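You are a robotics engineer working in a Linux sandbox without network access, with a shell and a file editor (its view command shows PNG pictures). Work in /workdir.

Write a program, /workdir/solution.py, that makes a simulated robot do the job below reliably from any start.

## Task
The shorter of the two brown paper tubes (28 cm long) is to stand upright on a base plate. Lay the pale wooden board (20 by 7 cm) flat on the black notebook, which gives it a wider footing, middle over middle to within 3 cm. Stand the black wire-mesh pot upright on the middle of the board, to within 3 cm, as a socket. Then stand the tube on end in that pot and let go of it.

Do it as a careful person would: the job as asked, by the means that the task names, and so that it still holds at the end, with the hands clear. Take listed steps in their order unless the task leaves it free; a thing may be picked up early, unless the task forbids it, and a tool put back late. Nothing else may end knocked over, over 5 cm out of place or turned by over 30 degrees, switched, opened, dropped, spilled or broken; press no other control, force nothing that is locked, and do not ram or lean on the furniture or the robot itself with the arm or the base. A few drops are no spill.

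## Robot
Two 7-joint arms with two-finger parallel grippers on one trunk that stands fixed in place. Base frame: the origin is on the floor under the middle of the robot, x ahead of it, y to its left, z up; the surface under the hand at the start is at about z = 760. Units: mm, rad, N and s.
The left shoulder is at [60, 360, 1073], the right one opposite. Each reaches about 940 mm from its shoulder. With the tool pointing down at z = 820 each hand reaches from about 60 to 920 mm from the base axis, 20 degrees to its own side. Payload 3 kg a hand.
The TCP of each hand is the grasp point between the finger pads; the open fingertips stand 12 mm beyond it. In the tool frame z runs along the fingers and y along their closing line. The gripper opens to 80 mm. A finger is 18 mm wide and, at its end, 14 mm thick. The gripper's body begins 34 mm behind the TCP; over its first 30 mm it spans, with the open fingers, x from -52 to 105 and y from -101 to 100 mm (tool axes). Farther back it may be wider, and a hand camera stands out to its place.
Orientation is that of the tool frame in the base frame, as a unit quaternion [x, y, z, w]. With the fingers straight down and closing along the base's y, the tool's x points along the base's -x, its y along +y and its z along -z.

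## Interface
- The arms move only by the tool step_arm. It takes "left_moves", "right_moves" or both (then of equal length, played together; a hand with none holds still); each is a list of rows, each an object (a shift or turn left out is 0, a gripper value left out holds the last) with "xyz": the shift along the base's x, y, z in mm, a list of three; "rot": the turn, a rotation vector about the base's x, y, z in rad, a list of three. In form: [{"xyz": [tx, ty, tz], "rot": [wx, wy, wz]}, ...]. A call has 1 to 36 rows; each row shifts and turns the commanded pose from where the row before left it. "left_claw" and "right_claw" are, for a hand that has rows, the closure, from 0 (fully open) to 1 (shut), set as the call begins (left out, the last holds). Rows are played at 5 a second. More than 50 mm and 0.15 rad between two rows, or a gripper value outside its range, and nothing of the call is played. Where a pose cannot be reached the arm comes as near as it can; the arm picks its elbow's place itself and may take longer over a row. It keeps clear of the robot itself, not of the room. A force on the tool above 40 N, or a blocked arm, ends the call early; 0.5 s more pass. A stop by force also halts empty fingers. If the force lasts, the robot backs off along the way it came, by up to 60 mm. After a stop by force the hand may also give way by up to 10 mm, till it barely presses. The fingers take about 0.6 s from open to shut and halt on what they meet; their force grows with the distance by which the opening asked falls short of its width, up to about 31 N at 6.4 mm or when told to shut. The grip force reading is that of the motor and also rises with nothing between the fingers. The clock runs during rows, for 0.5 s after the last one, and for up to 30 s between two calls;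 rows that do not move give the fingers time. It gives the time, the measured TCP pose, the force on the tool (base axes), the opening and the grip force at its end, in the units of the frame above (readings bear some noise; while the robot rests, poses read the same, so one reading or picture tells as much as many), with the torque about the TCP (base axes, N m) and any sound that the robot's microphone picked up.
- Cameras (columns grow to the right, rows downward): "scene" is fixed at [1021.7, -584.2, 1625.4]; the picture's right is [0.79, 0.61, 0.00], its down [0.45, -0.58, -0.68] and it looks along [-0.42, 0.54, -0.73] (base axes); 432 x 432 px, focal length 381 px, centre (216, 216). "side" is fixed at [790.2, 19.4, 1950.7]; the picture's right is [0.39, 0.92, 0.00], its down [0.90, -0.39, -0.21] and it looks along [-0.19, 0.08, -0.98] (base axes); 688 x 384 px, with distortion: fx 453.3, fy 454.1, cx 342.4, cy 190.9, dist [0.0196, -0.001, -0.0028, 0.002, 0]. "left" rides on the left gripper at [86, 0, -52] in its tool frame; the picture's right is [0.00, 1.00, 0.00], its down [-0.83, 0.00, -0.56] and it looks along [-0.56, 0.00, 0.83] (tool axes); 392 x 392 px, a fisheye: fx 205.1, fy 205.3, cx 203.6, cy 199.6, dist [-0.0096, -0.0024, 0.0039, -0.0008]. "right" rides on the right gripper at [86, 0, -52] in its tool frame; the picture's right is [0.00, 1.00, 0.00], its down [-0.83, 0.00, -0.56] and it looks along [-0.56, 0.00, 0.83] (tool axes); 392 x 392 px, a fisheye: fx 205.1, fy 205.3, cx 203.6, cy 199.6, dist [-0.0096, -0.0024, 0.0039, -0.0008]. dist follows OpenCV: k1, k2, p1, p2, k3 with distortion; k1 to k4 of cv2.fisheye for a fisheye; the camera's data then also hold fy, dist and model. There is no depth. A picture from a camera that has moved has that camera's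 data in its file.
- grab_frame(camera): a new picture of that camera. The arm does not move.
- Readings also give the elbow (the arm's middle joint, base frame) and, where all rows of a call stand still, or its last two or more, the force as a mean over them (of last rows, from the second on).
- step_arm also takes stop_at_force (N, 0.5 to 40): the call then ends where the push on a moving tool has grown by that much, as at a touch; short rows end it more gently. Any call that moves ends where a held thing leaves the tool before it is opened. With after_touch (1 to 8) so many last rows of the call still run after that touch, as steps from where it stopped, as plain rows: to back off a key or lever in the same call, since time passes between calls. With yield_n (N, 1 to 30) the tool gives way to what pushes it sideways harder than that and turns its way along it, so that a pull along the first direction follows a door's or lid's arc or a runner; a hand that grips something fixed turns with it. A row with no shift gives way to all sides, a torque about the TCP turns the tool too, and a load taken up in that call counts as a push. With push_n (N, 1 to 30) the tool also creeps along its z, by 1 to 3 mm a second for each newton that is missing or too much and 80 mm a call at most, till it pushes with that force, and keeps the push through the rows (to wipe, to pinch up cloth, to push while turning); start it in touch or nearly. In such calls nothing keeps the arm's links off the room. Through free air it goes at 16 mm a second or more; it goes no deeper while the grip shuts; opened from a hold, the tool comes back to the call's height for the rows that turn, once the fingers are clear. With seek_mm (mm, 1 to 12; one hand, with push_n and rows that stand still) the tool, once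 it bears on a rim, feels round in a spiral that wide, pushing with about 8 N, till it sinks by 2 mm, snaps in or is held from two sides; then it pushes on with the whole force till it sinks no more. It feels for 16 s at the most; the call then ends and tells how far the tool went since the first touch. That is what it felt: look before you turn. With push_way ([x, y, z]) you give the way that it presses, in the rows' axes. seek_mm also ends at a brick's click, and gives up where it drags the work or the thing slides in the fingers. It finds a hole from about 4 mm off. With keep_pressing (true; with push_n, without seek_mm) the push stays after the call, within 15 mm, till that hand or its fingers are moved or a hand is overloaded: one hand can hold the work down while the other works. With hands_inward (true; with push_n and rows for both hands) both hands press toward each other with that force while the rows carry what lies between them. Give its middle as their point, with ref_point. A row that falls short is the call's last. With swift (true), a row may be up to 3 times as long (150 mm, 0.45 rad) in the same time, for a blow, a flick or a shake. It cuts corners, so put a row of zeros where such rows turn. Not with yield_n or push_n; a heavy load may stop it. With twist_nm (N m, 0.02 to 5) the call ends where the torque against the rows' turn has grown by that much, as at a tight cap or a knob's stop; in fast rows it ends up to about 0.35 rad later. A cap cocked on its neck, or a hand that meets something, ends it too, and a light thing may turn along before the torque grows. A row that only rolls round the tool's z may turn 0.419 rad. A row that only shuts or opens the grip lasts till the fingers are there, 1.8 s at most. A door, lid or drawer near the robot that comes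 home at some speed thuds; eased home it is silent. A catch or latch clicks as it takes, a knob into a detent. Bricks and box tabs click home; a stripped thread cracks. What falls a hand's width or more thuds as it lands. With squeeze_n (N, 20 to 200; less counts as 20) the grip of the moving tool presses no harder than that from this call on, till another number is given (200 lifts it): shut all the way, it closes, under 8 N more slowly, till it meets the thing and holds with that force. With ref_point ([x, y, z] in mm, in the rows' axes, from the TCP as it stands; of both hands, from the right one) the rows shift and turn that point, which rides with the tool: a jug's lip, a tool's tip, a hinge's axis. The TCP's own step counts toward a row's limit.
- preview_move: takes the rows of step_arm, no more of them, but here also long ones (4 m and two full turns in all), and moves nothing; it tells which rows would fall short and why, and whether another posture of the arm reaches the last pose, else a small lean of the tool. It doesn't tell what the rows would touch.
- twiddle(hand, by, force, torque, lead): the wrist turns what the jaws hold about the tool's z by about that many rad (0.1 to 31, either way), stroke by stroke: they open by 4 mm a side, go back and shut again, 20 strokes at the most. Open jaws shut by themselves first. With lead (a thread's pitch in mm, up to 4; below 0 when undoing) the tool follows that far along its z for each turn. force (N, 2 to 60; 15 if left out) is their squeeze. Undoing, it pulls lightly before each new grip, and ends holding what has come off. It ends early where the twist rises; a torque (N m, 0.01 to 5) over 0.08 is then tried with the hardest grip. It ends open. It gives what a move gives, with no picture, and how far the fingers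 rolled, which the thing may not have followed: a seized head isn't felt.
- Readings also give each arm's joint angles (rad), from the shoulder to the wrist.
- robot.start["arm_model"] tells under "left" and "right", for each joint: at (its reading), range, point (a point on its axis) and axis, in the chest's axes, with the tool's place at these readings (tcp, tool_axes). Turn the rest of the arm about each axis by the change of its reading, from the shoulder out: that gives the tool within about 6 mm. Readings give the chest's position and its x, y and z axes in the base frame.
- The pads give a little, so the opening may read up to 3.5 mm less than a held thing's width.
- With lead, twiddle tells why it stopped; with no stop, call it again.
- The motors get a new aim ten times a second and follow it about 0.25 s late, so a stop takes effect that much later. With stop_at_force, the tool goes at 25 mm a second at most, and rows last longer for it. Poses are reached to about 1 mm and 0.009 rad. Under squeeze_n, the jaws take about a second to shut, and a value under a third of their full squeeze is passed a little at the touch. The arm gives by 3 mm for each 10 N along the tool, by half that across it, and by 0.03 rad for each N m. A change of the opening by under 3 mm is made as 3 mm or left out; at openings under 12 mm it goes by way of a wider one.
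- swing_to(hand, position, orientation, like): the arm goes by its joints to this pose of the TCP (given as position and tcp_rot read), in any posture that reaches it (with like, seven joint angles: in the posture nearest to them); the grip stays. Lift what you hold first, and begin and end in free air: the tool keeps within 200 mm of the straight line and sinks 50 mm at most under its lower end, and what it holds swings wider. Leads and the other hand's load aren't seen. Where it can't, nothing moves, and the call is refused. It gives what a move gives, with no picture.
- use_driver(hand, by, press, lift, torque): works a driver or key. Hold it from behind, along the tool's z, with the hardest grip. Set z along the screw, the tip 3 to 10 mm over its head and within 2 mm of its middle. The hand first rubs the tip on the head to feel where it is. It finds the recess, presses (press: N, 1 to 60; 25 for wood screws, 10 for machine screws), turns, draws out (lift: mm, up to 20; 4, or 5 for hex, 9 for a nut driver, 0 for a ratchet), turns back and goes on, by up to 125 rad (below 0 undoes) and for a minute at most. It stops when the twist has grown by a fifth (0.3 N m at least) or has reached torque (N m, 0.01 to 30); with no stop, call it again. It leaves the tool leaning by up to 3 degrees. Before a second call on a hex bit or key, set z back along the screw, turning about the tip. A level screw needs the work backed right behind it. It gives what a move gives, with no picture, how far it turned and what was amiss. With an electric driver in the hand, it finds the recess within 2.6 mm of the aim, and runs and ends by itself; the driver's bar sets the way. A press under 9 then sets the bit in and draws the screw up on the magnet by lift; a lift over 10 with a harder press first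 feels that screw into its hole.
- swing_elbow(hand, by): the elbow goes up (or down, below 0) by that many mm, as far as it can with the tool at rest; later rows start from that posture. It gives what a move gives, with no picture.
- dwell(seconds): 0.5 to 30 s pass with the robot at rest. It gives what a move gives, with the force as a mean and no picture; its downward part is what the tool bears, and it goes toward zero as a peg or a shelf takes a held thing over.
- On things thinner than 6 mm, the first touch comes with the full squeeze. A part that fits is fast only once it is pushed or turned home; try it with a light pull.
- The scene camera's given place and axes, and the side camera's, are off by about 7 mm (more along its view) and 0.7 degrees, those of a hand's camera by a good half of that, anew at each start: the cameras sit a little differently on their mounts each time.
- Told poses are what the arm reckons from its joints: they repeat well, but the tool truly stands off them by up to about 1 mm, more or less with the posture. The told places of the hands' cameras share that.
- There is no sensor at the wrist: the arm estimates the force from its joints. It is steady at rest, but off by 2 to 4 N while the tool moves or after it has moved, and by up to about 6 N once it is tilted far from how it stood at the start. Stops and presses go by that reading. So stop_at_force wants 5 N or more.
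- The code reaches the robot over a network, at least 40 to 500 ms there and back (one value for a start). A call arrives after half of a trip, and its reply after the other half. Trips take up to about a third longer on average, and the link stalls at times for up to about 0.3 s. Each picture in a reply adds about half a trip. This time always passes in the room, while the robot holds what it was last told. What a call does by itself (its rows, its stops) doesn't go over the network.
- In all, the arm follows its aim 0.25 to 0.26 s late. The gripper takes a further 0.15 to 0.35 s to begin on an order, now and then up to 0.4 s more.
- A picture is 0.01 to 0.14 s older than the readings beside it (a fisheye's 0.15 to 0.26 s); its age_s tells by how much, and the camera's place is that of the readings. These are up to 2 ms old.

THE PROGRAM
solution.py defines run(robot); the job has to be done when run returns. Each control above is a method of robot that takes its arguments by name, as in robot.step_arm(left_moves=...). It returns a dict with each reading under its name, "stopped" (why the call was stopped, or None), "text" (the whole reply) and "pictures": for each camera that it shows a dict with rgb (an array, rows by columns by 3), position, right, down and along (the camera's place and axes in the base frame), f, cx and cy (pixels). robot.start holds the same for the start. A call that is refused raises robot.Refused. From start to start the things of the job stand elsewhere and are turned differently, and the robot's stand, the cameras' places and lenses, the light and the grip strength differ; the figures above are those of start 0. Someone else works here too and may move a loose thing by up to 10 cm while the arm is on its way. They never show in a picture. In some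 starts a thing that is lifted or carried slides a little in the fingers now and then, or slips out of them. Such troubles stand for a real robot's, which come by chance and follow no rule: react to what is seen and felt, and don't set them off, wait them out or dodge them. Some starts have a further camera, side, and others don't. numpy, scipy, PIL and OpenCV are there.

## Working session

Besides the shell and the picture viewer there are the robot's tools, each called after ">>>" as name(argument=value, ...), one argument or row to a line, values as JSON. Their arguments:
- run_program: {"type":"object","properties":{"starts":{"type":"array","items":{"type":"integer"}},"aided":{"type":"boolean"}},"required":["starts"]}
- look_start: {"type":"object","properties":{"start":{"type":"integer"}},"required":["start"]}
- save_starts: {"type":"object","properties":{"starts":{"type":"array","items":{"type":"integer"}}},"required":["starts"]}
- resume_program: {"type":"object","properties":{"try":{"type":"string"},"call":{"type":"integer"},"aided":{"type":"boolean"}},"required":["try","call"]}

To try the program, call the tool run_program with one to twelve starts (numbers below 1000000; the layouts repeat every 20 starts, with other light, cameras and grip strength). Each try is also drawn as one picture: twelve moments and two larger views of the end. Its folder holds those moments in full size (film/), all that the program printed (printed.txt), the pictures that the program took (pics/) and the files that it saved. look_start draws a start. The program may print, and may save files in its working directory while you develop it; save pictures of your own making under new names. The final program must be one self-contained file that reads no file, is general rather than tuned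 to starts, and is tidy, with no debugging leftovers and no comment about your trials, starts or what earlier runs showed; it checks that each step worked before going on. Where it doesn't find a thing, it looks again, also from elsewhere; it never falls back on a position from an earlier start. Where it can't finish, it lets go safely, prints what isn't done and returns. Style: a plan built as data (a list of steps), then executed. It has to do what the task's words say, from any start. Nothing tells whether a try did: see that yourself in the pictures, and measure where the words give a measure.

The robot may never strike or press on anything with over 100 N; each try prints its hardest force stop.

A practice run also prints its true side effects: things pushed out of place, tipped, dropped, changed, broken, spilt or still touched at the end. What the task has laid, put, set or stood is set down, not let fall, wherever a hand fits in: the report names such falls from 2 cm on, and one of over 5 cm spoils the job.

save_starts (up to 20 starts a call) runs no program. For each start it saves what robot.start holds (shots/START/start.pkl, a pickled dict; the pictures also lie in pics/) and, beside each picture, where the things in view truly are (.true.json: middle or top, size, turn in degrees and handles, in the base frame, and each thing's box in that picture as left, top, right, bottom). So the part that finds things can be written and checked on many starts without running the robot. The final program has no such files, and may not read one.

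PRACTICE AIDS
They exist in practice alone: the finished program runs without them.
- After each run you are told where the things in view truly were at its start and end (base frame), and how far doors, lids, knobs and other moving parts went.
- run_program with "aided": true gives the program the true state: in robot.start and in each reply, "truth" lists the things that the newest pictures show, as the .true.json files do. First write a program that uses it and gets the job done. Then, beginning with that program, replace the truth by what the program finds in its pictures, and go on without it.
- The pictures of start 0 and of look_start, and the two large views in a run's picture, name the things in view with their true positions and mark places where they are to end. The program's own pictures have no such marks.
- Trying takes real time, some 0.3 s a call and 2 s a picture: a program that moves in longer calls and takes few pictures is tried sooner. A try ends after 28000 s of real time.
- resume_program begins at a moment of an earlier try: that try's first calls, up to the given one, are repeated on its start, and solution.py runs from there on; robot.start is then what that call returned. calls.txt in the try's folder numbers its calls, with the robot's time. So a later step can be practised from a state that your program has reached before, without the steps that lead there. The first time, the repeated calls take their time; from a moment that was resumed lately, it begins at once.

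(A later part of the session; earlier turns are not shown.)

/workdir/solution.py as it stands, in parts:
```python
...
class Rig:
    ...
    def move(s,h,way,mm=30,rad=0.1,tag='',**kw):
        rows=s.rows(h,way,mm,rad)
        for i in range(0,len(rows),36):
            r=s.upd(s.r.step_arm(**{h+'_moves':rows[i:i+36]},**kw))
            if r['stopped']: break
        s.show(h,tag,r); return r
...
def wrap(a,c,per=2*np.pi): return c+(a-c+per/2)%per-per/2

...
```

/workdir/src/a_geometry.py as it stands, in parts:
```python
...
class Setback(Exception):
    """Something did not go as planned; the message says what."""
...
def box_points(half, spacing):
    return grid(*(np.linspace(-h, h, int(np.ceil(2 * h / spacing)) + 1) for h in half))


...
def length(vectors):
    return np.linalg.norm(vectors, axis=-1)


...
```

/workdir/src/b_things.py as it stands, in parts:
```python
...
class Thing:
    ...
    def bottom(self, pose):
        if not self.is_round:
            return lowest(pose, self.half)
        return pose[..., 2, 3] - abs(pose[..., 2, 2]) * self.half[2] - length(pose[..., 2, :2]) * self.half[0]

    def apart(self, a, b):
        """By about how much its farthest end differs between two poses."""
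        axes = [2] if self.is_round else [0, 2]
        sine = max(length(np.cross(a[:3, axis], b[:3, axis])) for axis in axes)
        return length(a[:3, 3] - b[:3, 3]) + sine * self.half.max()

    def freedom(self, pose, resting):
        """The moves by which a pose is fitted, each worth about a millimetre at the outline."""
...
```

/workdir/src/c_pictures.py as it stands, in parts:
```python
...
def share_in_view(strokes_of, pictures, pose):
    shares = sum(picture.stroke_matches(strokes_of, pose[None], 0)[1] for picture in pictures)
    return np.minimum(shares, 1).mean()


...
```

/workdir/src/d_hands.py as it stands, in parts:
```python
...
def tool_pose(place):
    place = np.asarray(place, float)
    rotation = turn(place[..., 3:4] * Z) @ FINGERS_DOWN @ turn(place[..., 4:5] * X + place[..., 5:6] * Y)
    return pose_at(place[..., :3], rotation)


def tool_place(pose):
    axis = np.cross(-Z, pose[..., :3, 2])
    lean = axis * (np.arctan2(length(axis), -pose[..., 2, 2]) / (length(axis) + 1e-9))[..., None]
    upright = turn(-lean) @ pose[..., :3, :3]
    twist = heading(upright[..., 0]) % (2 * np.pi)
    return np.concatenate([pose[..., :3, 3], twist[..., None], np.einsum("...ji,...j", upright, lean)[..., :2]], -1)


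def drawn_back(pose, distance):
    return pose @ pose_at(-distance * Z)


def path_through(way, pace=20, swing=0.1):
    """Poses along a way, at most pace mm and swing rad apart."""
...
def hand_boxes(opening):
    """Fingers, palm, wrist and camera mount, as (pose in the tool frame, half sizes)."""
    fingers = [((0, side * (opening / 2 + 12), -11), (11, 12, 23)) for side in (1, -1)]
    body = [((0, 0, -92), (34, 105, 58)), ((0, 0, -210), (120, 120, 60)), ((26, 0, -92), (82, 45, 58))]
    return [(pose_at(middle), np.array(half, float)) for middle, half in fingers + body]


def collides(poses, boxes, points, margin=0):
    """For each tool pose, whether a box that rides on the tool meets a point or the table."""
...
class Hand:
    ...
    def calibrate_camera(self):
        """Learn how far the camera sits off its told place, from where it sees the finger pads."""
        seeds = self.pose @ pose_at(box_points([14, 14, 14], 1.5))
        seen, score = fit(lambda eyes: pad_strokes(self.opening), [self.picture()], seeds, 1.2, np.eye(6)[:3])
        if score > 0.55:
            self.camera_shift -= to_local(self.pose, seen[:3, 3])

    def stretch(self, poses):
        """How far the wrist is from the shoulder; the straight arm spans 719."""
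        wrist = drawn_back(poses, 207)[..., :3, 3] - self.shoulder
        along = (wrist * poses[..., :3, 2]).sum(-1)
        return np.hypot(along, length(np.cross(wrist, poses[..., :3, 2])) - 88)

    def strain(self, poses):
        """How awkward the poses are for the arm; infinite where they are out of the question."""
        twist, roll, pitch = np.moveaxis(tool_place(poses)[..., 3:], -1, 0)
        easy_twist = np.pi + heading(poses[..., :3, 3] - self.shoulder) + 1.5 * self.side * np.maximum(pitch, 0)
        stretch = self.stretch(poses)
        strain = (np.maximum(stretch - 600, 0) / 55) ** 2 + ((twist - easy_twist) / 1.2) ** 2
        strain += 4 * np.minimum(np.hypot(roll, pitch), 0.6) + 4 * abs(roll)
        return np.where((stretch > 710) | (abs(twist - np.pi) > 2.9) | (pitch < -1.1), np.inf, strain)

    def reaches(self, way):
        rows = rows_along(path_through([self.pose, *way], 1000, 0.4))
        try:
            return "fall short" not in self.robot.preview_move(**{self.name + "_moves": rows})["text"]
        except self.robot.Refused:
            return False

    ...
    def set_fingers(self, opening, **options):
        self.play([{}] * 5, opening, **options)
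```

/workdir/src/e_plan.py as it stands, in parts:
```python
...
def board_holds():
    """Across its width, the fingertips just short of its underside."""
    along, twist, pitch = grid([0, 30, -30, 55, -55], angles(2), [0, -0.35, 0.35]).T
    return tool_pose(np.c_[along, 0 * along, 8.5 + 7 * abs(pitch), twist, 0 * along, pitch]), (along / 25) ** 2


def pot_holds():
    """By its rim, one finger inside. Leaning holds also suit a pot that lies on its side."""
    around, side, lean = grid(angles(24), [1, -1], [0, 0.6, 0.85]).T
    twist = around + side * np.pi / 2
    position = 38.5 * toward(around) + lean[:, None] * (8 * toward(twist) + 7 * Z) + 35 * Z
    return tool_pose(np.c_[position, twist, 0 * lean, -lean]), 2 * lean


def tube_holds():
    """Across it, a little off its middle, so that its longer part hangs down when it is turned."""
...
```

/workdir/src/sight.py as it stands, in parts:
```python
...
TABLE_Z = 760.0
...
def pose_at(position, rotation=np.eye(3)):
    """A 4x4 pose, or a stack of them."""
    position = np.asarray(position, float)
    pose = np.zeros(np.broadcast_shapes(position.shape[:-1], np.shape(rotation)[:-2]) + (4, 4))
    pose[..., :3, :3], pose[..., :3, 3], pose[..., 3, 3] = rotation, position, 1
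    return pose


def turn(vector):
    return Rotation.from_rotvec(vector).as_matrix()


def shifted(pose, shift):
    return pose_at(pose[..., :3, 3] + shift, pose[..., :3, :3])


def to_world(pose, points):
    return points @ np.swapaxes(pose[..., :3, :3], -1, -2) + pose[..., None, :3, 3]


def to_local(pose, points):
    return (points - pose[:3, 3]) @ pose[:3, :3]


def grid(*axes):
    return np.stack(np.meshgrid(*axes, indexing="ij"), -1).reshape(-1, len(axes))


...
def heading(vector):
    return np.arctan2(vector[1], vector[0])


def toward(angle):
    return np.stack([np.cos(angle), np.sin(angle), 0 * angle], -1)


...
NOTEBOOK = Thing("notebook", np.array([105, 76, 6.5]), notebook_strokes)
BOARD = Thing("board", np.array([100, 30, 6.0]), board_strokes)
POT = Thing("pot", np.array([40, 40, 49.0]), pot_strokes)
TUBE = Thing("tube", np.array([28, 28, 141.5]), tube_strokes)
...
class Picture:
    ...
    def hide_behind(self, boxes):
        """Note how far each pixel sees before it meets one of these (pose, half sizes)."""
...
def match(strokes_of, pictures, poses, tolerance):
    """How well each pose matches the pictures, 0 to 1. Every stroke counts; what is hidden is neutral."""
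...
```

```bash
cd /workdir && rm -f src/sight.py.bak && mkdir -p old && cp src/sight.py old/ && mv src/sight.py dev/sight.py && cat > src/f_scene.py <<'EOF'
# ---------------------------------------------------------------- the scene

TABLE_SPOTS = grid(np.arange(480, 1000, 12.0), np.arange(-660, 720, 12.0))
SURE, FOUND = 0.72, 0.52    # the match that ends a search at once, and the least that counts as a find


class Scene:
    """Where the things that are not in a hand were last seen."""

    def __init__(self, hands):
        self.hands = hands
        self.poses = {}
        self.seen_from = {}     # how far off the camera was
        self.homes = {}

    def points(self, thing):
        return to_world(self.poses[thing], thing.points())

    def obstacles(self, hand, ignored=None):
        """Points on the things and round the other hand."""
        things = [self.points(thing) for thing in self.poses if thing is not ignored]
        return np.vstack(things + [other.points(25) for other in self.hands if other is not hand])

    def hide_others(self, pictures, thing):
        boxes = [(pose, other.half) for other, pose in self.poses.items() if other is not thing]
        for hand in self.hands:
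            boxes += [(hand.pose @ box, half) for box, half in hand_boxes(hand.opening)[:4]]
            if hand.load not in (None, thing):
                boxes.append((hand.pose @ hand.load_pose, hand.load.half))
        for picture in pictures:
            picture.hide_behind(boxes)

    def settled(self, thing, poses):
        """The poses let down onto the table, or onto the flat thing that is under their middle."""
        support = np.full(len(poses), TABLE_Z)
        for flat in (NOTEBOOK, BOARD):
            if flat in self.poses and THINGS.index(flat) < THINGS.index(thing):
                over = (abs(to_local(self.poses[flat], poses[:, :3, 3])[:, :2]) < flat.half[:2]).all(-1)
                support[over] = self.poses[flat][2, 3] + flat.half[2]
        return shifted(poses, (support - thing.bottom(poses))[:, None] * Z)

    def refine(self, thing, pictures, pose):
        """The best match near a pose. It leans, as on an edge, only where that matches clearly better."""
        pose, score = fit(thing.strokes, pictures, pose[None], 4, thing.freedom(pose, resting=True))
        leaning, better = fit(thing.strokes, pictures, pose[None], 7, thing.freedom(pose, resting=False))
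        leans = length(np.cross(pose[:3, 2], leaning[:3, 2])) * thing.half.max() > 5
        if leans and better - 0.08 > score and -5 < thing.bottom(leaning) - TABLE_Z < 35:
            return leaning, better - 0.08
        return pose, score

    def search(self, thing, pictures, spots):
        """The best match among all the ways that the thing can rest at these spots."""
        seeds = pose_at(np.c_[spots, 0 * spots[:, 0]][:, None], thing.stances).reshape(-1, 4, 4)
        pose, _ = fit(thing.strokes, pictures, self.settled(thing, seeds), 9, thing.freedom(seeds[-1], resting=True))
        return self.refine(thing, pictures, pose)

    def find(self, thing, pictures):
        """Bring a thing's pose up to date, or forget it if it is gone; tell whether it was seen."""
        self.hide_others(pictures, thing)
        known = self.poses.get(thing)
        if known is None:
            pose, score = self.search(thing, pictures, TABLE_SPOTS)
        elif share_in_view(thing.strokes, pictures, known) < 0.4:
            return False
        else:
            pose, score = self.refine(thing, pictures, known)
            score += 0.1
            if score < SURE:
                nearby = self.search(thing, pictures, known[:2, 3] + box_points([120, 120], 10))
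                pose, score = max((pose, score), nearby, key=lambda found: found[1])
        if score < FOUND:
            self.poses.pop(thing, None)
            return False
        self.note(thing, pose, min(length(picture.eye - pose[:3, 3]) for picture in pictures))
        return True

    def note(self, thing, pose, seen_from):
        """Take a new pose, unless a nearer look gave one that agrees with it."""
        known = self.poses.get(thing)
        if known is not None:
            if seen_from > 1.2 * self.seen_from[thing] and thing.apart(known, pose) < 0.025 * seen_from:
                return
            alike = pose @ pose_at(rotation=thing.alike)
            pose = alike[abs(alike - known)[:, :3, :3].sum((1, 2)).argmin()]
        self.poses[thing], self.seen_from[thing] = pose, seen_from
        self.homes.setdefault(thing, pose)

    def steady(self, picture, thing):
        """Correct a picture's aim, so that it shows a known thing just where that is."""
        self.hide_others([picture], thing)
        across = np.c_[picture.axes[:2], np.zeros((2, 3))]
        seen, score = fit(thing.strokes, [picture], self.poses[thing][None], 3, across)
        if score > FOUND:
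            picture.eye = picture.eye + self.poses[thing][:3, 3] - seen[:3, 3]

    def find_load(self, hand, pictures):
        """Bring up to date how the load sits in the fingers, in which it can slide and pivot."""
        thing, known = hand.load, hand.pose @ hand.load_pose
        self.hide_others(pictures, thing)
        along, deeper, pivot = grid(np.arange(-96, 97, 6), np.arange(-12, 19, 6), np.arange(-5, 6) * 0.06).T
        seeds = hand.pose @ pose_at(np.c_[along, 0 * along, deeper], turn(pivot[:, None] * Y)) @ hand.load_pose
        pose, score = fit(thing.strokes, pictures, seeds, 4, thing.freedom(known, resting=False))
        if score > max(FOUND, match(thing.strokes, pictures, known[None])[0] + 0.05):
            hand.load_pose = np.linalg.inv(hand.pose) @ pose

    def goals(self, step):
        """The poses in which the step may leave its thing."""
        if step.base is None:
            homes = shifted(self.homes[step.thing], np.array([0, 70, -70, 140, -140])[:, None] * Y)
            others = [self.points(thing) for thing in self.poses if thing is not step.thing]
            goal = min(homes, key=lambda home: sum(
                (abs(to_local(home, points)) < step.thing.half + 30).all(-1).sum() for points in others))
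        elif step.base in self.poses:
            base = self.poses[step.base]
            goal = pose_at(base[:3, 3] + step.height * Z, turn(heading(base[:3, 0]) * Z))
        else:
            raise Setback(f"the {step.base.name} is not to be seen")
        return goal @ pose_at(rotation=step.thing.alike)

    def in_place(self, step):
        if step.thing not in self.poses or step.base not in self.poses:
            return False
        pose = self.poses[step.thing]
        offset = pose[:3, 3] - self.poses[step.base][:3, 3]
        upright = abs(pose[2, 2]) > np.cos(step.lean)
        return upright and length(offset[:2]) < step.off_middle and abs(offset[2] - step.height) < 8

    def covers_notebook(self, thing):
        known = thing in self.poses and NOTEBOOK in self.poses
        return known and length(self.points(thing)[:, :2] - self.poses[NOTEBOOK][:2, 3]).min() < 65


EOF
cat > src/g_job.py <<'EOF'
# ---------------------------------------------------------------- doing it

CARRY_LEVEL = TABLE_Z + 72  # a load's lowest point passes this high, over what lies about
HIGH_HOVER, LOW_HOVER = 140, 55
TOUCH_FORCE = 6
ROUNDS = 16
OTHER_VIEWS = [     # the left tool's coordinates for looking again; the right one mirrors them
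    (640, 170, 1150, np.pi, 0, 0),
    (480, 260, 1090, np.pi - 0.7, 0, -0.7),
    (600, 560, 1080, np.pi, 0, 0),
    (730, 300, 1110, np.pi, 0, -0.4),
]


class Job:
    def __init__(self, robot):
        readings = dict(robot.start)
        self.hands = [Hand(robot, readings, "left", 1), Hand(robot, readings, "right", -1)]
        self.scene = Scene(self.hands)
        self.set_down = set()   # the things that a hand has set down on their bases
        self.blocked = []       # tool poses on the way to which the hand met something
        self.busy = None        # the hand that is among the things, with its step

    def other(self, hand):
        return self.hands[hand is self.hands[0]]

    def look(self):
        return [hand.picture() for hand in self.hands]

    def steps_left(self):
        """The steps from the first one that does not hold."""
        for index, step in enumerate(PLAN):
            if step.thing not in self.set_down or not self.scene.in_place(step):
                return PLAN[index:]
        return []

    def next_step(self):
        """The first step that is left, unless the thing of a later one has to be put out of its way."""
        first, *later = self.steps_left()
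        for step in reversed(later):
            if self.scene.covers_notebook(step.thing):
                return aside(step)
        return first

    # ---- choosing ways

    def empty_way(self, hand, target):
        """The way for an empty hand that comes least near to anything, and whether it is clear."""
        points, options = self.scene.obstacles(hand), []
        for height in (0, 1000, 1150):
            way = [shifted(pose, max(height - pose[2, 3], 0) * Z) for pose in (hand.pose, target)] + [target]
            hits = collides(path_through([hand.pose, *way]), hand_boxes(FULL_OPENING), points, 10).sum()
            options.append((hits, height, way))
        hits, _, way = min(options, key=lambda option: option[:2])
        return way, hits == 0

    def loaded_way(self, hand, step, start, load_pose, rest):
        """The lowest clear way that lifts the load and brings it over its resting place, if any."""
        def raised(pose, level):
            return shifted(pose, max(level - step.thing.bottom(pose @ load_pose), 0) * Z)

        base_top = self.scene.poses[step.base][2, 3] + step.base.half[2] if step.base else TABLE_Z
        over = raised(rest, max(CARRY_LEVEL, base_top + 32))
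        points = self.scene.obstacles(hand, step.thing)
        ending = path_through([over, rest, drawn_back(rest, HIGH_HOVER)])
        if collides(ending, hand_boxes(step.opening), points).any() or hand.stretch(ending).max() > 712:
            return None
        for rise, pull in grid([0, 25, 50, 80, 120], [0, 60, 120]):
            lifted = raised(start, CARRY_LEVEL + rise)
            middle = tool_place(lifted)
            middle[[0, 1, 3]] = (middle + tool_place(over))[[0, 1, 3]] / 2
            middle[:3] += pull * toward(heading(hand.shoulder - middle[:3]))
            way = [lifted, tool_pose(middle), over]
            path = path_through(way)
            if (hand.stretch(path).max() < 712 and step.thing.bottom(path @ load_pose).min() > CARRY_LEVEL - 5
                    and not collides(path, hand_boxes(step.opening) + [(load_pose, step.thing.half)], points, 8).any()):
                return way
        return None

    def rest_costs(self, hand, step, start, load_pose):
        rests = self.scene.goals(step) @ np.linalg.inv(load_pose)
        return rests, hand.strain(rests) + 0.6 * abs(tool_place(rests)[:, 3] - tool_place(start)[3])

    def choose_rest(self, hand, step, start, load_pose, lead_in=()):
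        """A way for the load and the tool's pose at its resting place, both within reach, if any."""
        rests, costs = self.rest_costs(hand, step, start, load_pose)
        for index in np.argsort(costs)[:min(5, np.isfinite(costs).sum())]:
            rest = rests[index]
            way = self.loaded_way(hand, step, start, load_pose, rest)
            if way and hand.reaches([*lead_in, *way, rest, drawn_back(rest, HIGH_HOVER)]):
                return way, rest
        return None

    def choose_hold(self, step):
        """The easiest hand and hold with which the whole step can be done, and the way of that hand."""
        options = []
        for hand in self.hands:
            grasps = self.scene.poses[step.thing] @ step.holds[0]
            costs = hand.strain(grasps) + step.holds[1]
            for pose in self.blocked:
                costs += 20 * (abs(grasps - pose) * [100, 100, 100, 1] < 20).all((1, 2))
            for hold, grasp, cost in zip(step.holds[0], grasps, costs):
                if np.isfinite(cost):
                    cost += self.rest_costs(hand, step, grasp, np.linalg.inv(hold))[1].min()
                    options.append((cost, hand, hold, grasp))
        tries = 0
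        for cost, hand, hold, grasp in sorted(options, key=lambda option: option[0]):
            if tries == 16 or np.isinf(cost):
                break
            descent = path_through([drawn_back(grasp, HIGH_HOVER), grasp])
            if collides(descent, hand_boxes(step.opening), self.scene.obstacles(hand, step.thing)).any():
                continue
            tries += 1
            approach, clear = self.empty_way(hand, descent[0])
            if clear and hand.reaches([*approach, grasp]):
                carry = self.choose_rest(hand, step, grasp, np.linalg.inv(hold), [*approach, grasp])
                if carry:
                    return hand, hold, approach, [grasp, *carry[0], carry[1]]
        raise Setback(f"neither hand has a free way to take and place the {step.thing.name}")

    # ---- moving and looking

    def park(self):
        for hand in sorted(self.hands, key=lambda hand: hand.pose[2, 3]):
            with suppress(Setback):
                hand.move(self.empty_way(hand, hand.park_pose)[0], opening=FULL_OPENING)

    def survey(self):
        """Look for all things; look from elsewhere while one of them is missing."""
        pictures = self.look()
        for thing in list(self.scene.poses):
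            self.scene.find(thing, pictures)
        for view in [None, *OTHER_VIEWS]:
            missing = [thing for thing in THINGS if thing not in self.scene.poses]
            if view and missing:
                for hand in self.hands:
                    x, y, z, twist, roll, pitch = view
                    place = [x, hand.side * y, z, np.pi + hand.side * (twist - np.pi), roll, pitch]
                    way, clear = self.empty_way(hand, tool_pose(place))
                    if clear and hand.reaches(way):
                        hand.move(way)
                pictures = self.look()
            for thing in missing:
                self.scene.find(thing, pictures)

    def post_watcher(self, watcher, step, route):
        """Bring the free hand's camera to where it sees the base, clear of the other hand's route."""
        path = path_through(route, 40, 0.3)
        for distance, bearing in grid([310, 390], np.radians([145, 125, 160, 105])):
            pose = tool_pose([0, 0, 0, watcher.side * bearing, 0, -0.8])
            eye = self.scene.poses[step.base][:3, 3] * [1, 1, 0] + distance * toward(watcher.side * bearing) + 1020 * Z
            pose = shifted(pose, eye - pose[:3, :3] @ CAMERA_IN_TOOL)
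            points = np.vstack([to_world(pose @ box, box_points(half, 35)) for box, half in watcher.boxes()])
            way, clear = self.empty_way(watcher, pose)
            if clear and not collides(path, hand_boxes(FULL_OPENING)[2:], points, 40).any() and watcher.reaches(way):
                watcher.move(way)
                return

    # ---- one step

    def take(self, hand, step, hold):
        """Close in on the thing until two looks agree on where it is, then grip it."""
        thing, planned = step.thing, self.scene.poses[step.thing]
        for hover in (HIGH_HOVER, LOW_HOVER, LOW_HOVER, LOW_HOVER):
            before = self.scene.poses[thing]
            hand.move([drawn_back(before @ hold, hover)], pace=20)
            if not self.scene.find(thing, [hand.picture()]) or thing.apart(planned, self.scene.poses[thing]) > 25:
                raise Setback(f"the {thing.name} is not where it was seen before")
            if hover == LOW_HOVER and thing.apart(before, self.scene.poses[thing]) < 5:
                break
        else:
            raise Setback(f"the {thing.name} does not keep still")
        grasp = self.scene.poses[thing] @ hold
        hand.move([drawn_back(grasp, LOW_HOVER - 10), grasp], pace=5, stop_at_force=TOUCH_FORCE + 2)
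        if length(hand.pose[:3, 3] - grasp[:3, 3]) > 5:
            self.blocked.append(grasp)
            raise Setback(f"the hand met something on its way down to the {thing.name}")
        self.set_down.discard(thing)
        del self.scene.poses[thing]
        hand.set_fingers(0, squeeze_n=step.squeeze)
        if not step.held_opening[0] < hand.opening < step.held_opening[1]:
            hand.set_fingers(step.opening)
            raise Setback(f"the fingers got no hold on the {thing.name}")
        hand.load, hand.load_pose = thing, np.linalg.inv(hold)

    def bring_over(self, hand, step):
        """Carry the load until a look shows it right over its place; give the tool's pose at rest."""
        for attempt in range(7):
            carry = self.choose_rest(hand, step, hand.pose, hand.load_pose)
            if not carry:
                raise Setback(f"there is no free way to set the {step.thing.name} down")
            way, rest = carry
            if attempt > 0 and step.thing.apart(hand.pose @ hand.load_pose, way[-1] @ hand.load_pose) < 4:
                return rest
            hand.move(way if attempt > 0 else way[:1], pace=20)
            own, watching = hand.picture(), self.other(hand).picture()
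            if step.base and self.scene.find(step.base, [watching]):
                self.scene.steady(watching, step.base)
            if step.base and self.next_step() is not step:
                raise Setback(f"the {step.base.name} is no longer in its place")
            self.scene.find_load(hand, [own, watching])
        raise Setback(f"the {step.thing.name} does not stay lined up")

    def put(self, hand, step):
        """Lower the load until it is felt to stand where it should, and only then let go."""
        for _ in range(3):
            rest = self.bring_over(hand, step)
            over = shifted(rest, (hand.pose[2, 3] - rest[2, 3] - 5) * Z)
            touched = (hand.move([over, shifted(rest, 12 * Z)], pace=5, stop_at_force=TOUCH_FORCE)
                       or hand.move([shifted(rest, -15 * Z)], pace=2, stop_at_force=TOUCH_FORCE))
            if touched and hand.pose[2, 3] - rest[2, 3] < 15:
                self.scene.note(step.thing, rest @ hand.load_pose, np.inf)
                hand.load = None
                hand.set_fingers(step.opening)
                return
        raise Setback(f"the {step.thing.name} does not come to rest at the right height")

    def carry_out(self, step):
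        if step.thing not in self.scene.poses:
            raise Setback(f"the {step.thing.name} is not to be seen")
        hand, hold, approach, route = self.choose_hold(step)
        if step.base:
            self.post_watcher(self.other(hand), step, [*approach, *route])
        self.busy = hand, step
        hand.move(approach, opening=step.opening)
        self.take(hand, step, hold)
        self.put(hand, step)
        self.withdraw()
        if step.base:
            self.set_down.add(step.thing)
            self.check(step)

    def check(self, step):
        pictures = self.look()
        self.scene.find(step.base, pictures)
        if not self.scene.find(step.thing, pictures):
            self.scene.poses.pop(step.thing, None)
        if not self.scene.in_place(step):
            raise Setback(f"the {step.thing.name} is not seen in its place")

    def withdraw(self):
        """Draw the busy hand back; whatever it still holds is set down first."""
        if self.busy is None:
            return
        (hand, step), self.busy = self.busy, None
        with suppress(Setback):
            if hand.load:
                self.put(hand, aside(step))
        with suppress(Setback):
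            if hand.load:
                drop = hand.load.bottom(hand.pose @ hand.load_pose) - TABLE_Z + 10
                hand.move([shifted(hand.pose, -drop * Z)], pace=4, stop_at_force=TOUCH_FORCE)
        with suppress(Setback):
            if hand.load:
                hand.load = None
                hand.set_fingers(step.opening)
            hand.move([drawn_back(hand.pose, 120)], pace=15)


def aside(step):
    return replace(step, words=f"put the {step.thing.name} aside", base=None)


def run(robot):
    job = Job(robot)
    job.park()
    for hand in job.hands:
        hand.calibrate_camera()
    for rounds_left in range(ROUNDS, -1, -1):
        try:
            job.survey()
            if job.steps_left() and rounds_left:
                step = job.next_step()
                print(f"Next: {step.words}.")
                job.carry_out(step)
            else:
                break
        except Setback as setback:
            print(f"Setback: {setback}.")
        finally:
            job.withdraw()
            job.park()
    for step in job.steps_left():
        print(f"Not done: {step.words}.")
EOF
cat > dev/wrap.py <<'EOF'


# ================================================================ DEV WRAPPER
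import pickle, time, traceback
_NM = {NOTEBOOK: 'notebook', BOARD: 'scrap board', POT: 'pen pot', TUBE: 'short kraft paper roll'}
class _Log:
    out = None; truth = {}; t = 0; calls = 0; pics = []; finds = []; rd = {}
def _say(*a): print('%6.1f #%d' % (_Log.t, _Log.calls), *a, file=_Log.out, flush=True)
def _r(v, n=0): return np.round(np.asarray(v, float), n).tolist() if n else np.rint(v).astype(int).tolist()
class _Proxy:
    def __init__(s, robot):
        s.r = robot; s.start = robot.start; s.Refused = robot.Refused; s.note(robot.start)
    def note(s, r):
        for t in r.get('truth', []):
            if t['name'] in _NM.values():
                o = _Log.truth.get(t['name']); _Log.truth[t['name']] = t
        if 'left_position' in r: _Log.t = r['time']; _Log.rd = {k: v for k, v in r.items() if k not in ('pictures', 'text', 'truth', 'arm_model')}
        return r
    def step_arm(s, **kw):
        old = dict(_Log.truth); r = s.note(s.r.step_arm(**kw)); _Log.calls += 1; h = 'left' if 'left_moves' in kw else 'right'
        T = pose_at(r[h + '_position'], Rotation.from_quat(r[h + '_tcp_rot']).as_matrix()); pl = tool_place(T)
        ch = [f"{n.split()[-1]}{_r(t['centre'])}y{t['yaw']:.0f}t{t['tilt']}" for n, t in _Log.truth.items() if n in old and (length(np.subtract(t['centre'], old[n]['centre'])) > 1.5 or abs(t['tilt'] - old[n]['tilt']) > 1)]
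        _say('  mv', h[0], len(kw[h + '_moves']), _r(pl[:3]), _r(np.degrees(pl[3:])), 'op%.1f' % r[h + '_opening'], 'F', _r(r[h + '_contact_force']), (r['stopped'] or '').replace('the force on the tool changed by as much as was asked', 'TOUCH').split('; the commanded')[0][-70:], *ch)
        return r
    def preview_move(s, **kw):
        r = s.r.preview_move(**kw); _Log.calls += 1
        if 'fall short' in r['text']: _say('  preview:', r['text'][:200].replace('\n', ' '))
        return r
    def grab_frame(s, camera):
        r = s.note(s.r.grab_frame(camera=camera)); _Log.calls += 1
        r['pictures'][camera]['id'] = len(_Log.pics); _Log.pics.append((camera, r['pictures'][camera], dict(_Log.truth), _Log.rd)); return r
def _err(thing, pose):
    t = _Log.truth.get(_NM[thing])
    if t is None or pose is None: return ''
    return 'err %s' % _r(pose[:3, 3] - t['centre'], 1)
def _desc(thing, pose):
    if pose is None: return 'None'
    ax = pose[:3, 2] if thing.is_round else pose[:3, 0]
    return '%s yaw %.0f lean %.1f' % (_r(pose[:3, 3]), np.degrees(heading(ax)), np.degrees(np.arccos(min(1, abs(pose[2, 2])))))
def _state(scene): return dict(poses={t.name: p for t, p in scene.poses.items()}, seen={t.name: v for t, v in scene.seen_from.items()}, hands=[(h.camera_shift.copy(), h.load and h.load.name, h.load_pose) for h in scene.hands])
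_fits = []
_fit0 = fit
def fit(*a):
    r = _fit0(*a); _fits.append(r[1]); return r
_find0, _load0, _cal0, _carry0, _run0 = Scene.find, Scene.find_load, Hand.calibrate_camera, Job.carry_out, run
def _find(self, thing, pictures):
    _fits.clear(); st = _state(self); r = _find0(self, thing, pictures); ids = [p.data['id'] for p in pictures]
    _Log.finds.append(('find', thing.name, ids, st, self.poses.get(thing)))
    _say('find', thing.name, ids, r, _r(_fits, 2), _desc(thing, self.poses.get(thing)), _err(thing, self.poses.get(thing))); return r
def _load(self, hand, pictures):
    _fits.clear(); st = _state(self); old = hand.load_pose; _load0(self, hand, pictures); ids = [p.data['id'] for p in pictures]
    _Log.finds.append(('load', hand.load.name, ids, st, hand.pose @ hand.load_pose))
    _say('load', hand.load.name, ids, _r(_fits, 2), 'prior %.2f' % match(hand.load.strokes, pictures, (hand.pose @ old)[None])[0], 'kept' if old is hand.load_pose else 'NEW %.1f' % hand.load.apart(old, hand.load_pose), _desc(hand.load, hand.pose @ hand.load_pose), _err(hand.load, hand.pose @ hand.load_pose))
def _cal(self):
    _fits.clear(); _cal0(self); _say('calib', self.name, _r(self.camera_shift, 1), _r(_fits, 2))
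def _carry(self, step):
    _say('STEP', step.words)
    try: _carry0(self, step)
    except Setback as e: _say('SETBACK', e); raise
Scene.find, Scene.find_load, Hand.calibrate_camera, Job.carry_out = _find, _load, _cal, _carry
def run(robot):
    _Log.out = open('res.txt', 'w'); t0 = time.process_time()
    try: _run0(_Proxy(robot))
    except Exception: _say('CRASH', traceback.format_exc()); raise
    finally:
        _say('END cpu %.0f' % (time.process_time() - t0)); pickle.dump((_Log.pics, _Log.finds), open('log2.pkl', 'wb'))
EOF
cat > dev/build.sh <<'EOF'
#!/bin/bash
cd /workdir; cat src/[a-g]_*.py > dev/sol.py
if [ "$1" = final ]; then cp dev/sol.py solution.py; else cat dev/sol.py dev/wrap.py $2 > solution.py; fi
python3 -c "import solution" && wc -l solution.py
EOF
chmod +x dev/build.sh; dev/build.sh; python3 - <<'EOF'
import sys; sys.path.insert(0,'/workdir/dev')
from sol import *
H,c=tube_holds(); lying=pose_at([800,190,788],ON_SIDE)
G=lying@H; P=tool_place(G); ok=np.hypot(P[:,4],P[:,5])<0.01
print(np.round(P[ok],2))
H,c=pot_holds(); print(np.round(tool_place(H[:6]),2))
H,c=board_holds(); print(np.round(tool_place(H[:6]),2))
p=np.array([1,2,3,4.5,0.2,1.4]); print(tool_place(tool_pose(p)))
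EOF
```

```text
1025 solution.py
[[822.   190.   792.     0.     0.     0.  ]
 [822.   190.   784.     0.     0.     0.  ]
 [778.   190.   792.     3.14   0.    -0.  ]
 [778.   190.   784.     3.14  -0.    -0.  ]
 [845.   190.   792.     0.     0.     0.  ]
 [845.   190.   784.     0.     0.     0.  ]
 [755.   190.   792.     3.14   0.    -0.  ]
 [755.   190.   784.     3.14  -0.    -0.  ]
 [870.   190.   792.     0.     0.     0.  ]
 [870.   190.   784.     0.     0.     0.  ]
 [730.   190.   792.     3.14   0.    -0.  ]
 [730.   190.   784.     3.14  -0.    -0.  ]]
[[38.5   0.   35.    1.57  0.    0.  ]
 [38.5   4.8  39.2   1.57  0.   -0.6 ]
 [38.5   6.8  40.95  1.57  0.   -0.85]
 [38.5   0.   35.    4.71  0.    0.  ]
 [38.5  -4.8  39.2   4.71  0.   -0.6 ]
 [38.5  -6.8  40.95  4.71  0.   -0.85]]
[[ 0.    0.    8.5   0.    0.    0.  ]
 [ 0.    0.   10.95  0.    0.   -0.35]
 [ 0.    0.   10.95  0.    0.    0.35]
 [ 0.    0.    8.5   3.14  0.    0.  ]
 [ 0.    0.   10.95  3.14  0.   -0.35]
 [ 0.    0.   10.95  3.14 -0.    0.35]]
[1.  2.  3.  4.5 0.2 1.4]
```

```bash
cd /workdir && python3 - <<'EOF'
p='src/d_hands.py'; s=open(p).read()
s=s.replace("""        return np.where((stretch > 710) | (abs(twist - np.pi) > 2.9) | (pitch < -1.1), np.inf, strain)""","""        possible = (stretch < 710) & (abs(twist - np.pi) < 2.9) & (pitch > -1.1) & (poses[..., 2, 2] < 0.4)
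        return np.where(possible, strain, np.inf)""")
open(p,'w').write(s)
EOF
dev/build.sh; wc -l src/*
```

```text
1026 solution.py
   82 src/a_geometry.py
  121 src/b_things.py
  143 src/c_pictures.py
  148 src/d_hands.py
   50 src/e_plan.py
  132 src/f_scene.py
  284 src/g_job.py
  960 total
```

>>> run_program(
  starts=[0],
  aided=true,
)

```text
start 0: the program ran to its end; ended at 266 s after 350 calls; force stops 0; side effects: none; picture: runs/009_start0/film.png
truly, at the start (base frame, mm): scrap board middle [705.0, -344.0, 766.0], turned 90.0 degrees; notebook middle [678.0, -135.0, 766.0], turned -90.0 degrees; pen pot middle [728.0, 498.0, 809.0], turned 172.0 degrees; short kraft paper roll middle [693.0, 234.0, 788.0], turned 172.0 degrees; stapler arm middle [885.0, -78.0, 801.0], turned to -0.0 degrees (shut 0.0, open 9.0)
truly, at the end (base frame, mm): scrap board middle [676.0, -141.0, 779.0], turned -179.0 degrees; notebook middle [678.0, -135.0, 766.0], turned -90.0 degrees; pen pot middle [728.0, 498.0, 809.0], turned 172.0 degrees; short kraft paper roll middle [693.0, 234.0, 788.0], turned 172.0 degrees; glue stick cap middle [935.0, -350.0, 842.0], turned -70.0 degrees; bone folder middle [855.0, -315.0, 763.0], turned 96.0 degrees; glue nozzle cap middle [975.0, -230.0, 896.0], turned -110.0 degrees; glue stick middle [935.0, -350.0, 804.0], turned -70.0 degrees; spare slat middle [855.0, 470.0, 762.0], turned 91.0 degrees; spring clamp arm middle [917.0, -470.0, 773.0], turned to -0.0 degrees (shut 0.0, open 36.0); white glue bottle middle [975.0, -230.0, 823.0], turned -110.0 degrees; spring clamp middle [914.0, -501.0, 773.0], turned 2.0 degrees; stapler arm middle [885.0, -78.0, 801.0], turned to -0.0 degrees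 (shut 0.0, open 9.0)
truly, parts that move: stapler arm turns from 0 (shut) to 9 (open) degrees: -0 at the start, -0 to -0 on the way, -0 at the end; spring clamp arm turns from 0 (shut) to 36 (open) degrees: -0 at the start, -0 to -0 on the way, -0 at the end; spring clamp arm turns from 0 (shut) to 36 (open) degrees: -0 at the start, -0 to -0 on the way, -0 at the end; spring clamp arm turns from 0 (shut) to 36 (open) degrees: -0 at the start, -0 to -0 on the way, -0 at the end; binder clip handle turns from 0 (shut) to 42 (open) degrees: -0 at the start, -0 to -0 on the way, -0 at the end; binder clip handle turns from 0 (shut) to 42 (open) degrees: -0 at the start, -0 to -0 on the way, -0 at the end; binder clip handle turns from 0 (shut) to 42 (open) degrees: -0 at the start, -0 to -0 on the way, -0 at the end
Next: lay the board flat on the middle of the notebook.
Setback: there is no free way to set the board down.
Next: lay the board flat on the middle of the notebook.
Setback: there is no free way to set the board down.
Next: lay the board flat on the middle of the notebook.
Next: stand the pot upright on the middle of the board.
Setback: neither hand has a free way to take and place the pot.
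Next: stand the pot upright on the middle of the board.
Setback: neither hand has a free way to take and place the pot.
Next: stand the pot upright on the middle of the board.
Setback: neither hand has a free way to take and place the pot.
Next: stand the pot upright on the middle of the board.
Setback: neither hand has a free way to take and place the pot.
Next: stand the pot upright on the middle of the board.
Setback: neither hand has a free way to take and place the pot.
Next: stand the pot upright on the middle of the board.
Setback: neither hand has a free way to take and place the pot.
Next: stand the pot upright on the middle of the board.
Setback: neither hand has a free way to take and place the pot.
Next: stand the pot upright on the middle of the board.
Setback: neither hand has a free way to take and place the pot.
Next: stand the pot upright on the middle of the board.
Setback: neither hand has a free way to take and place the pot.
Next: stand the pot upright on the middle of the board.
Setback: neither hand has a free way to take and place the pot.
Next: stand the pot upright on the middle of the board.
Setback: neither hand has a free way to take and place the pot.
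Next: stand the pot upright on the middle of the board.
Setback: neither hand has a free way to take and place the pot.
Next: stand the pot upright on the middle of the board.
Setback: neither hand has a free way to take and place the pot.
Not done: stand the pot upright on the middle of the board.
Not done: stand the tube on end in the pot.
```

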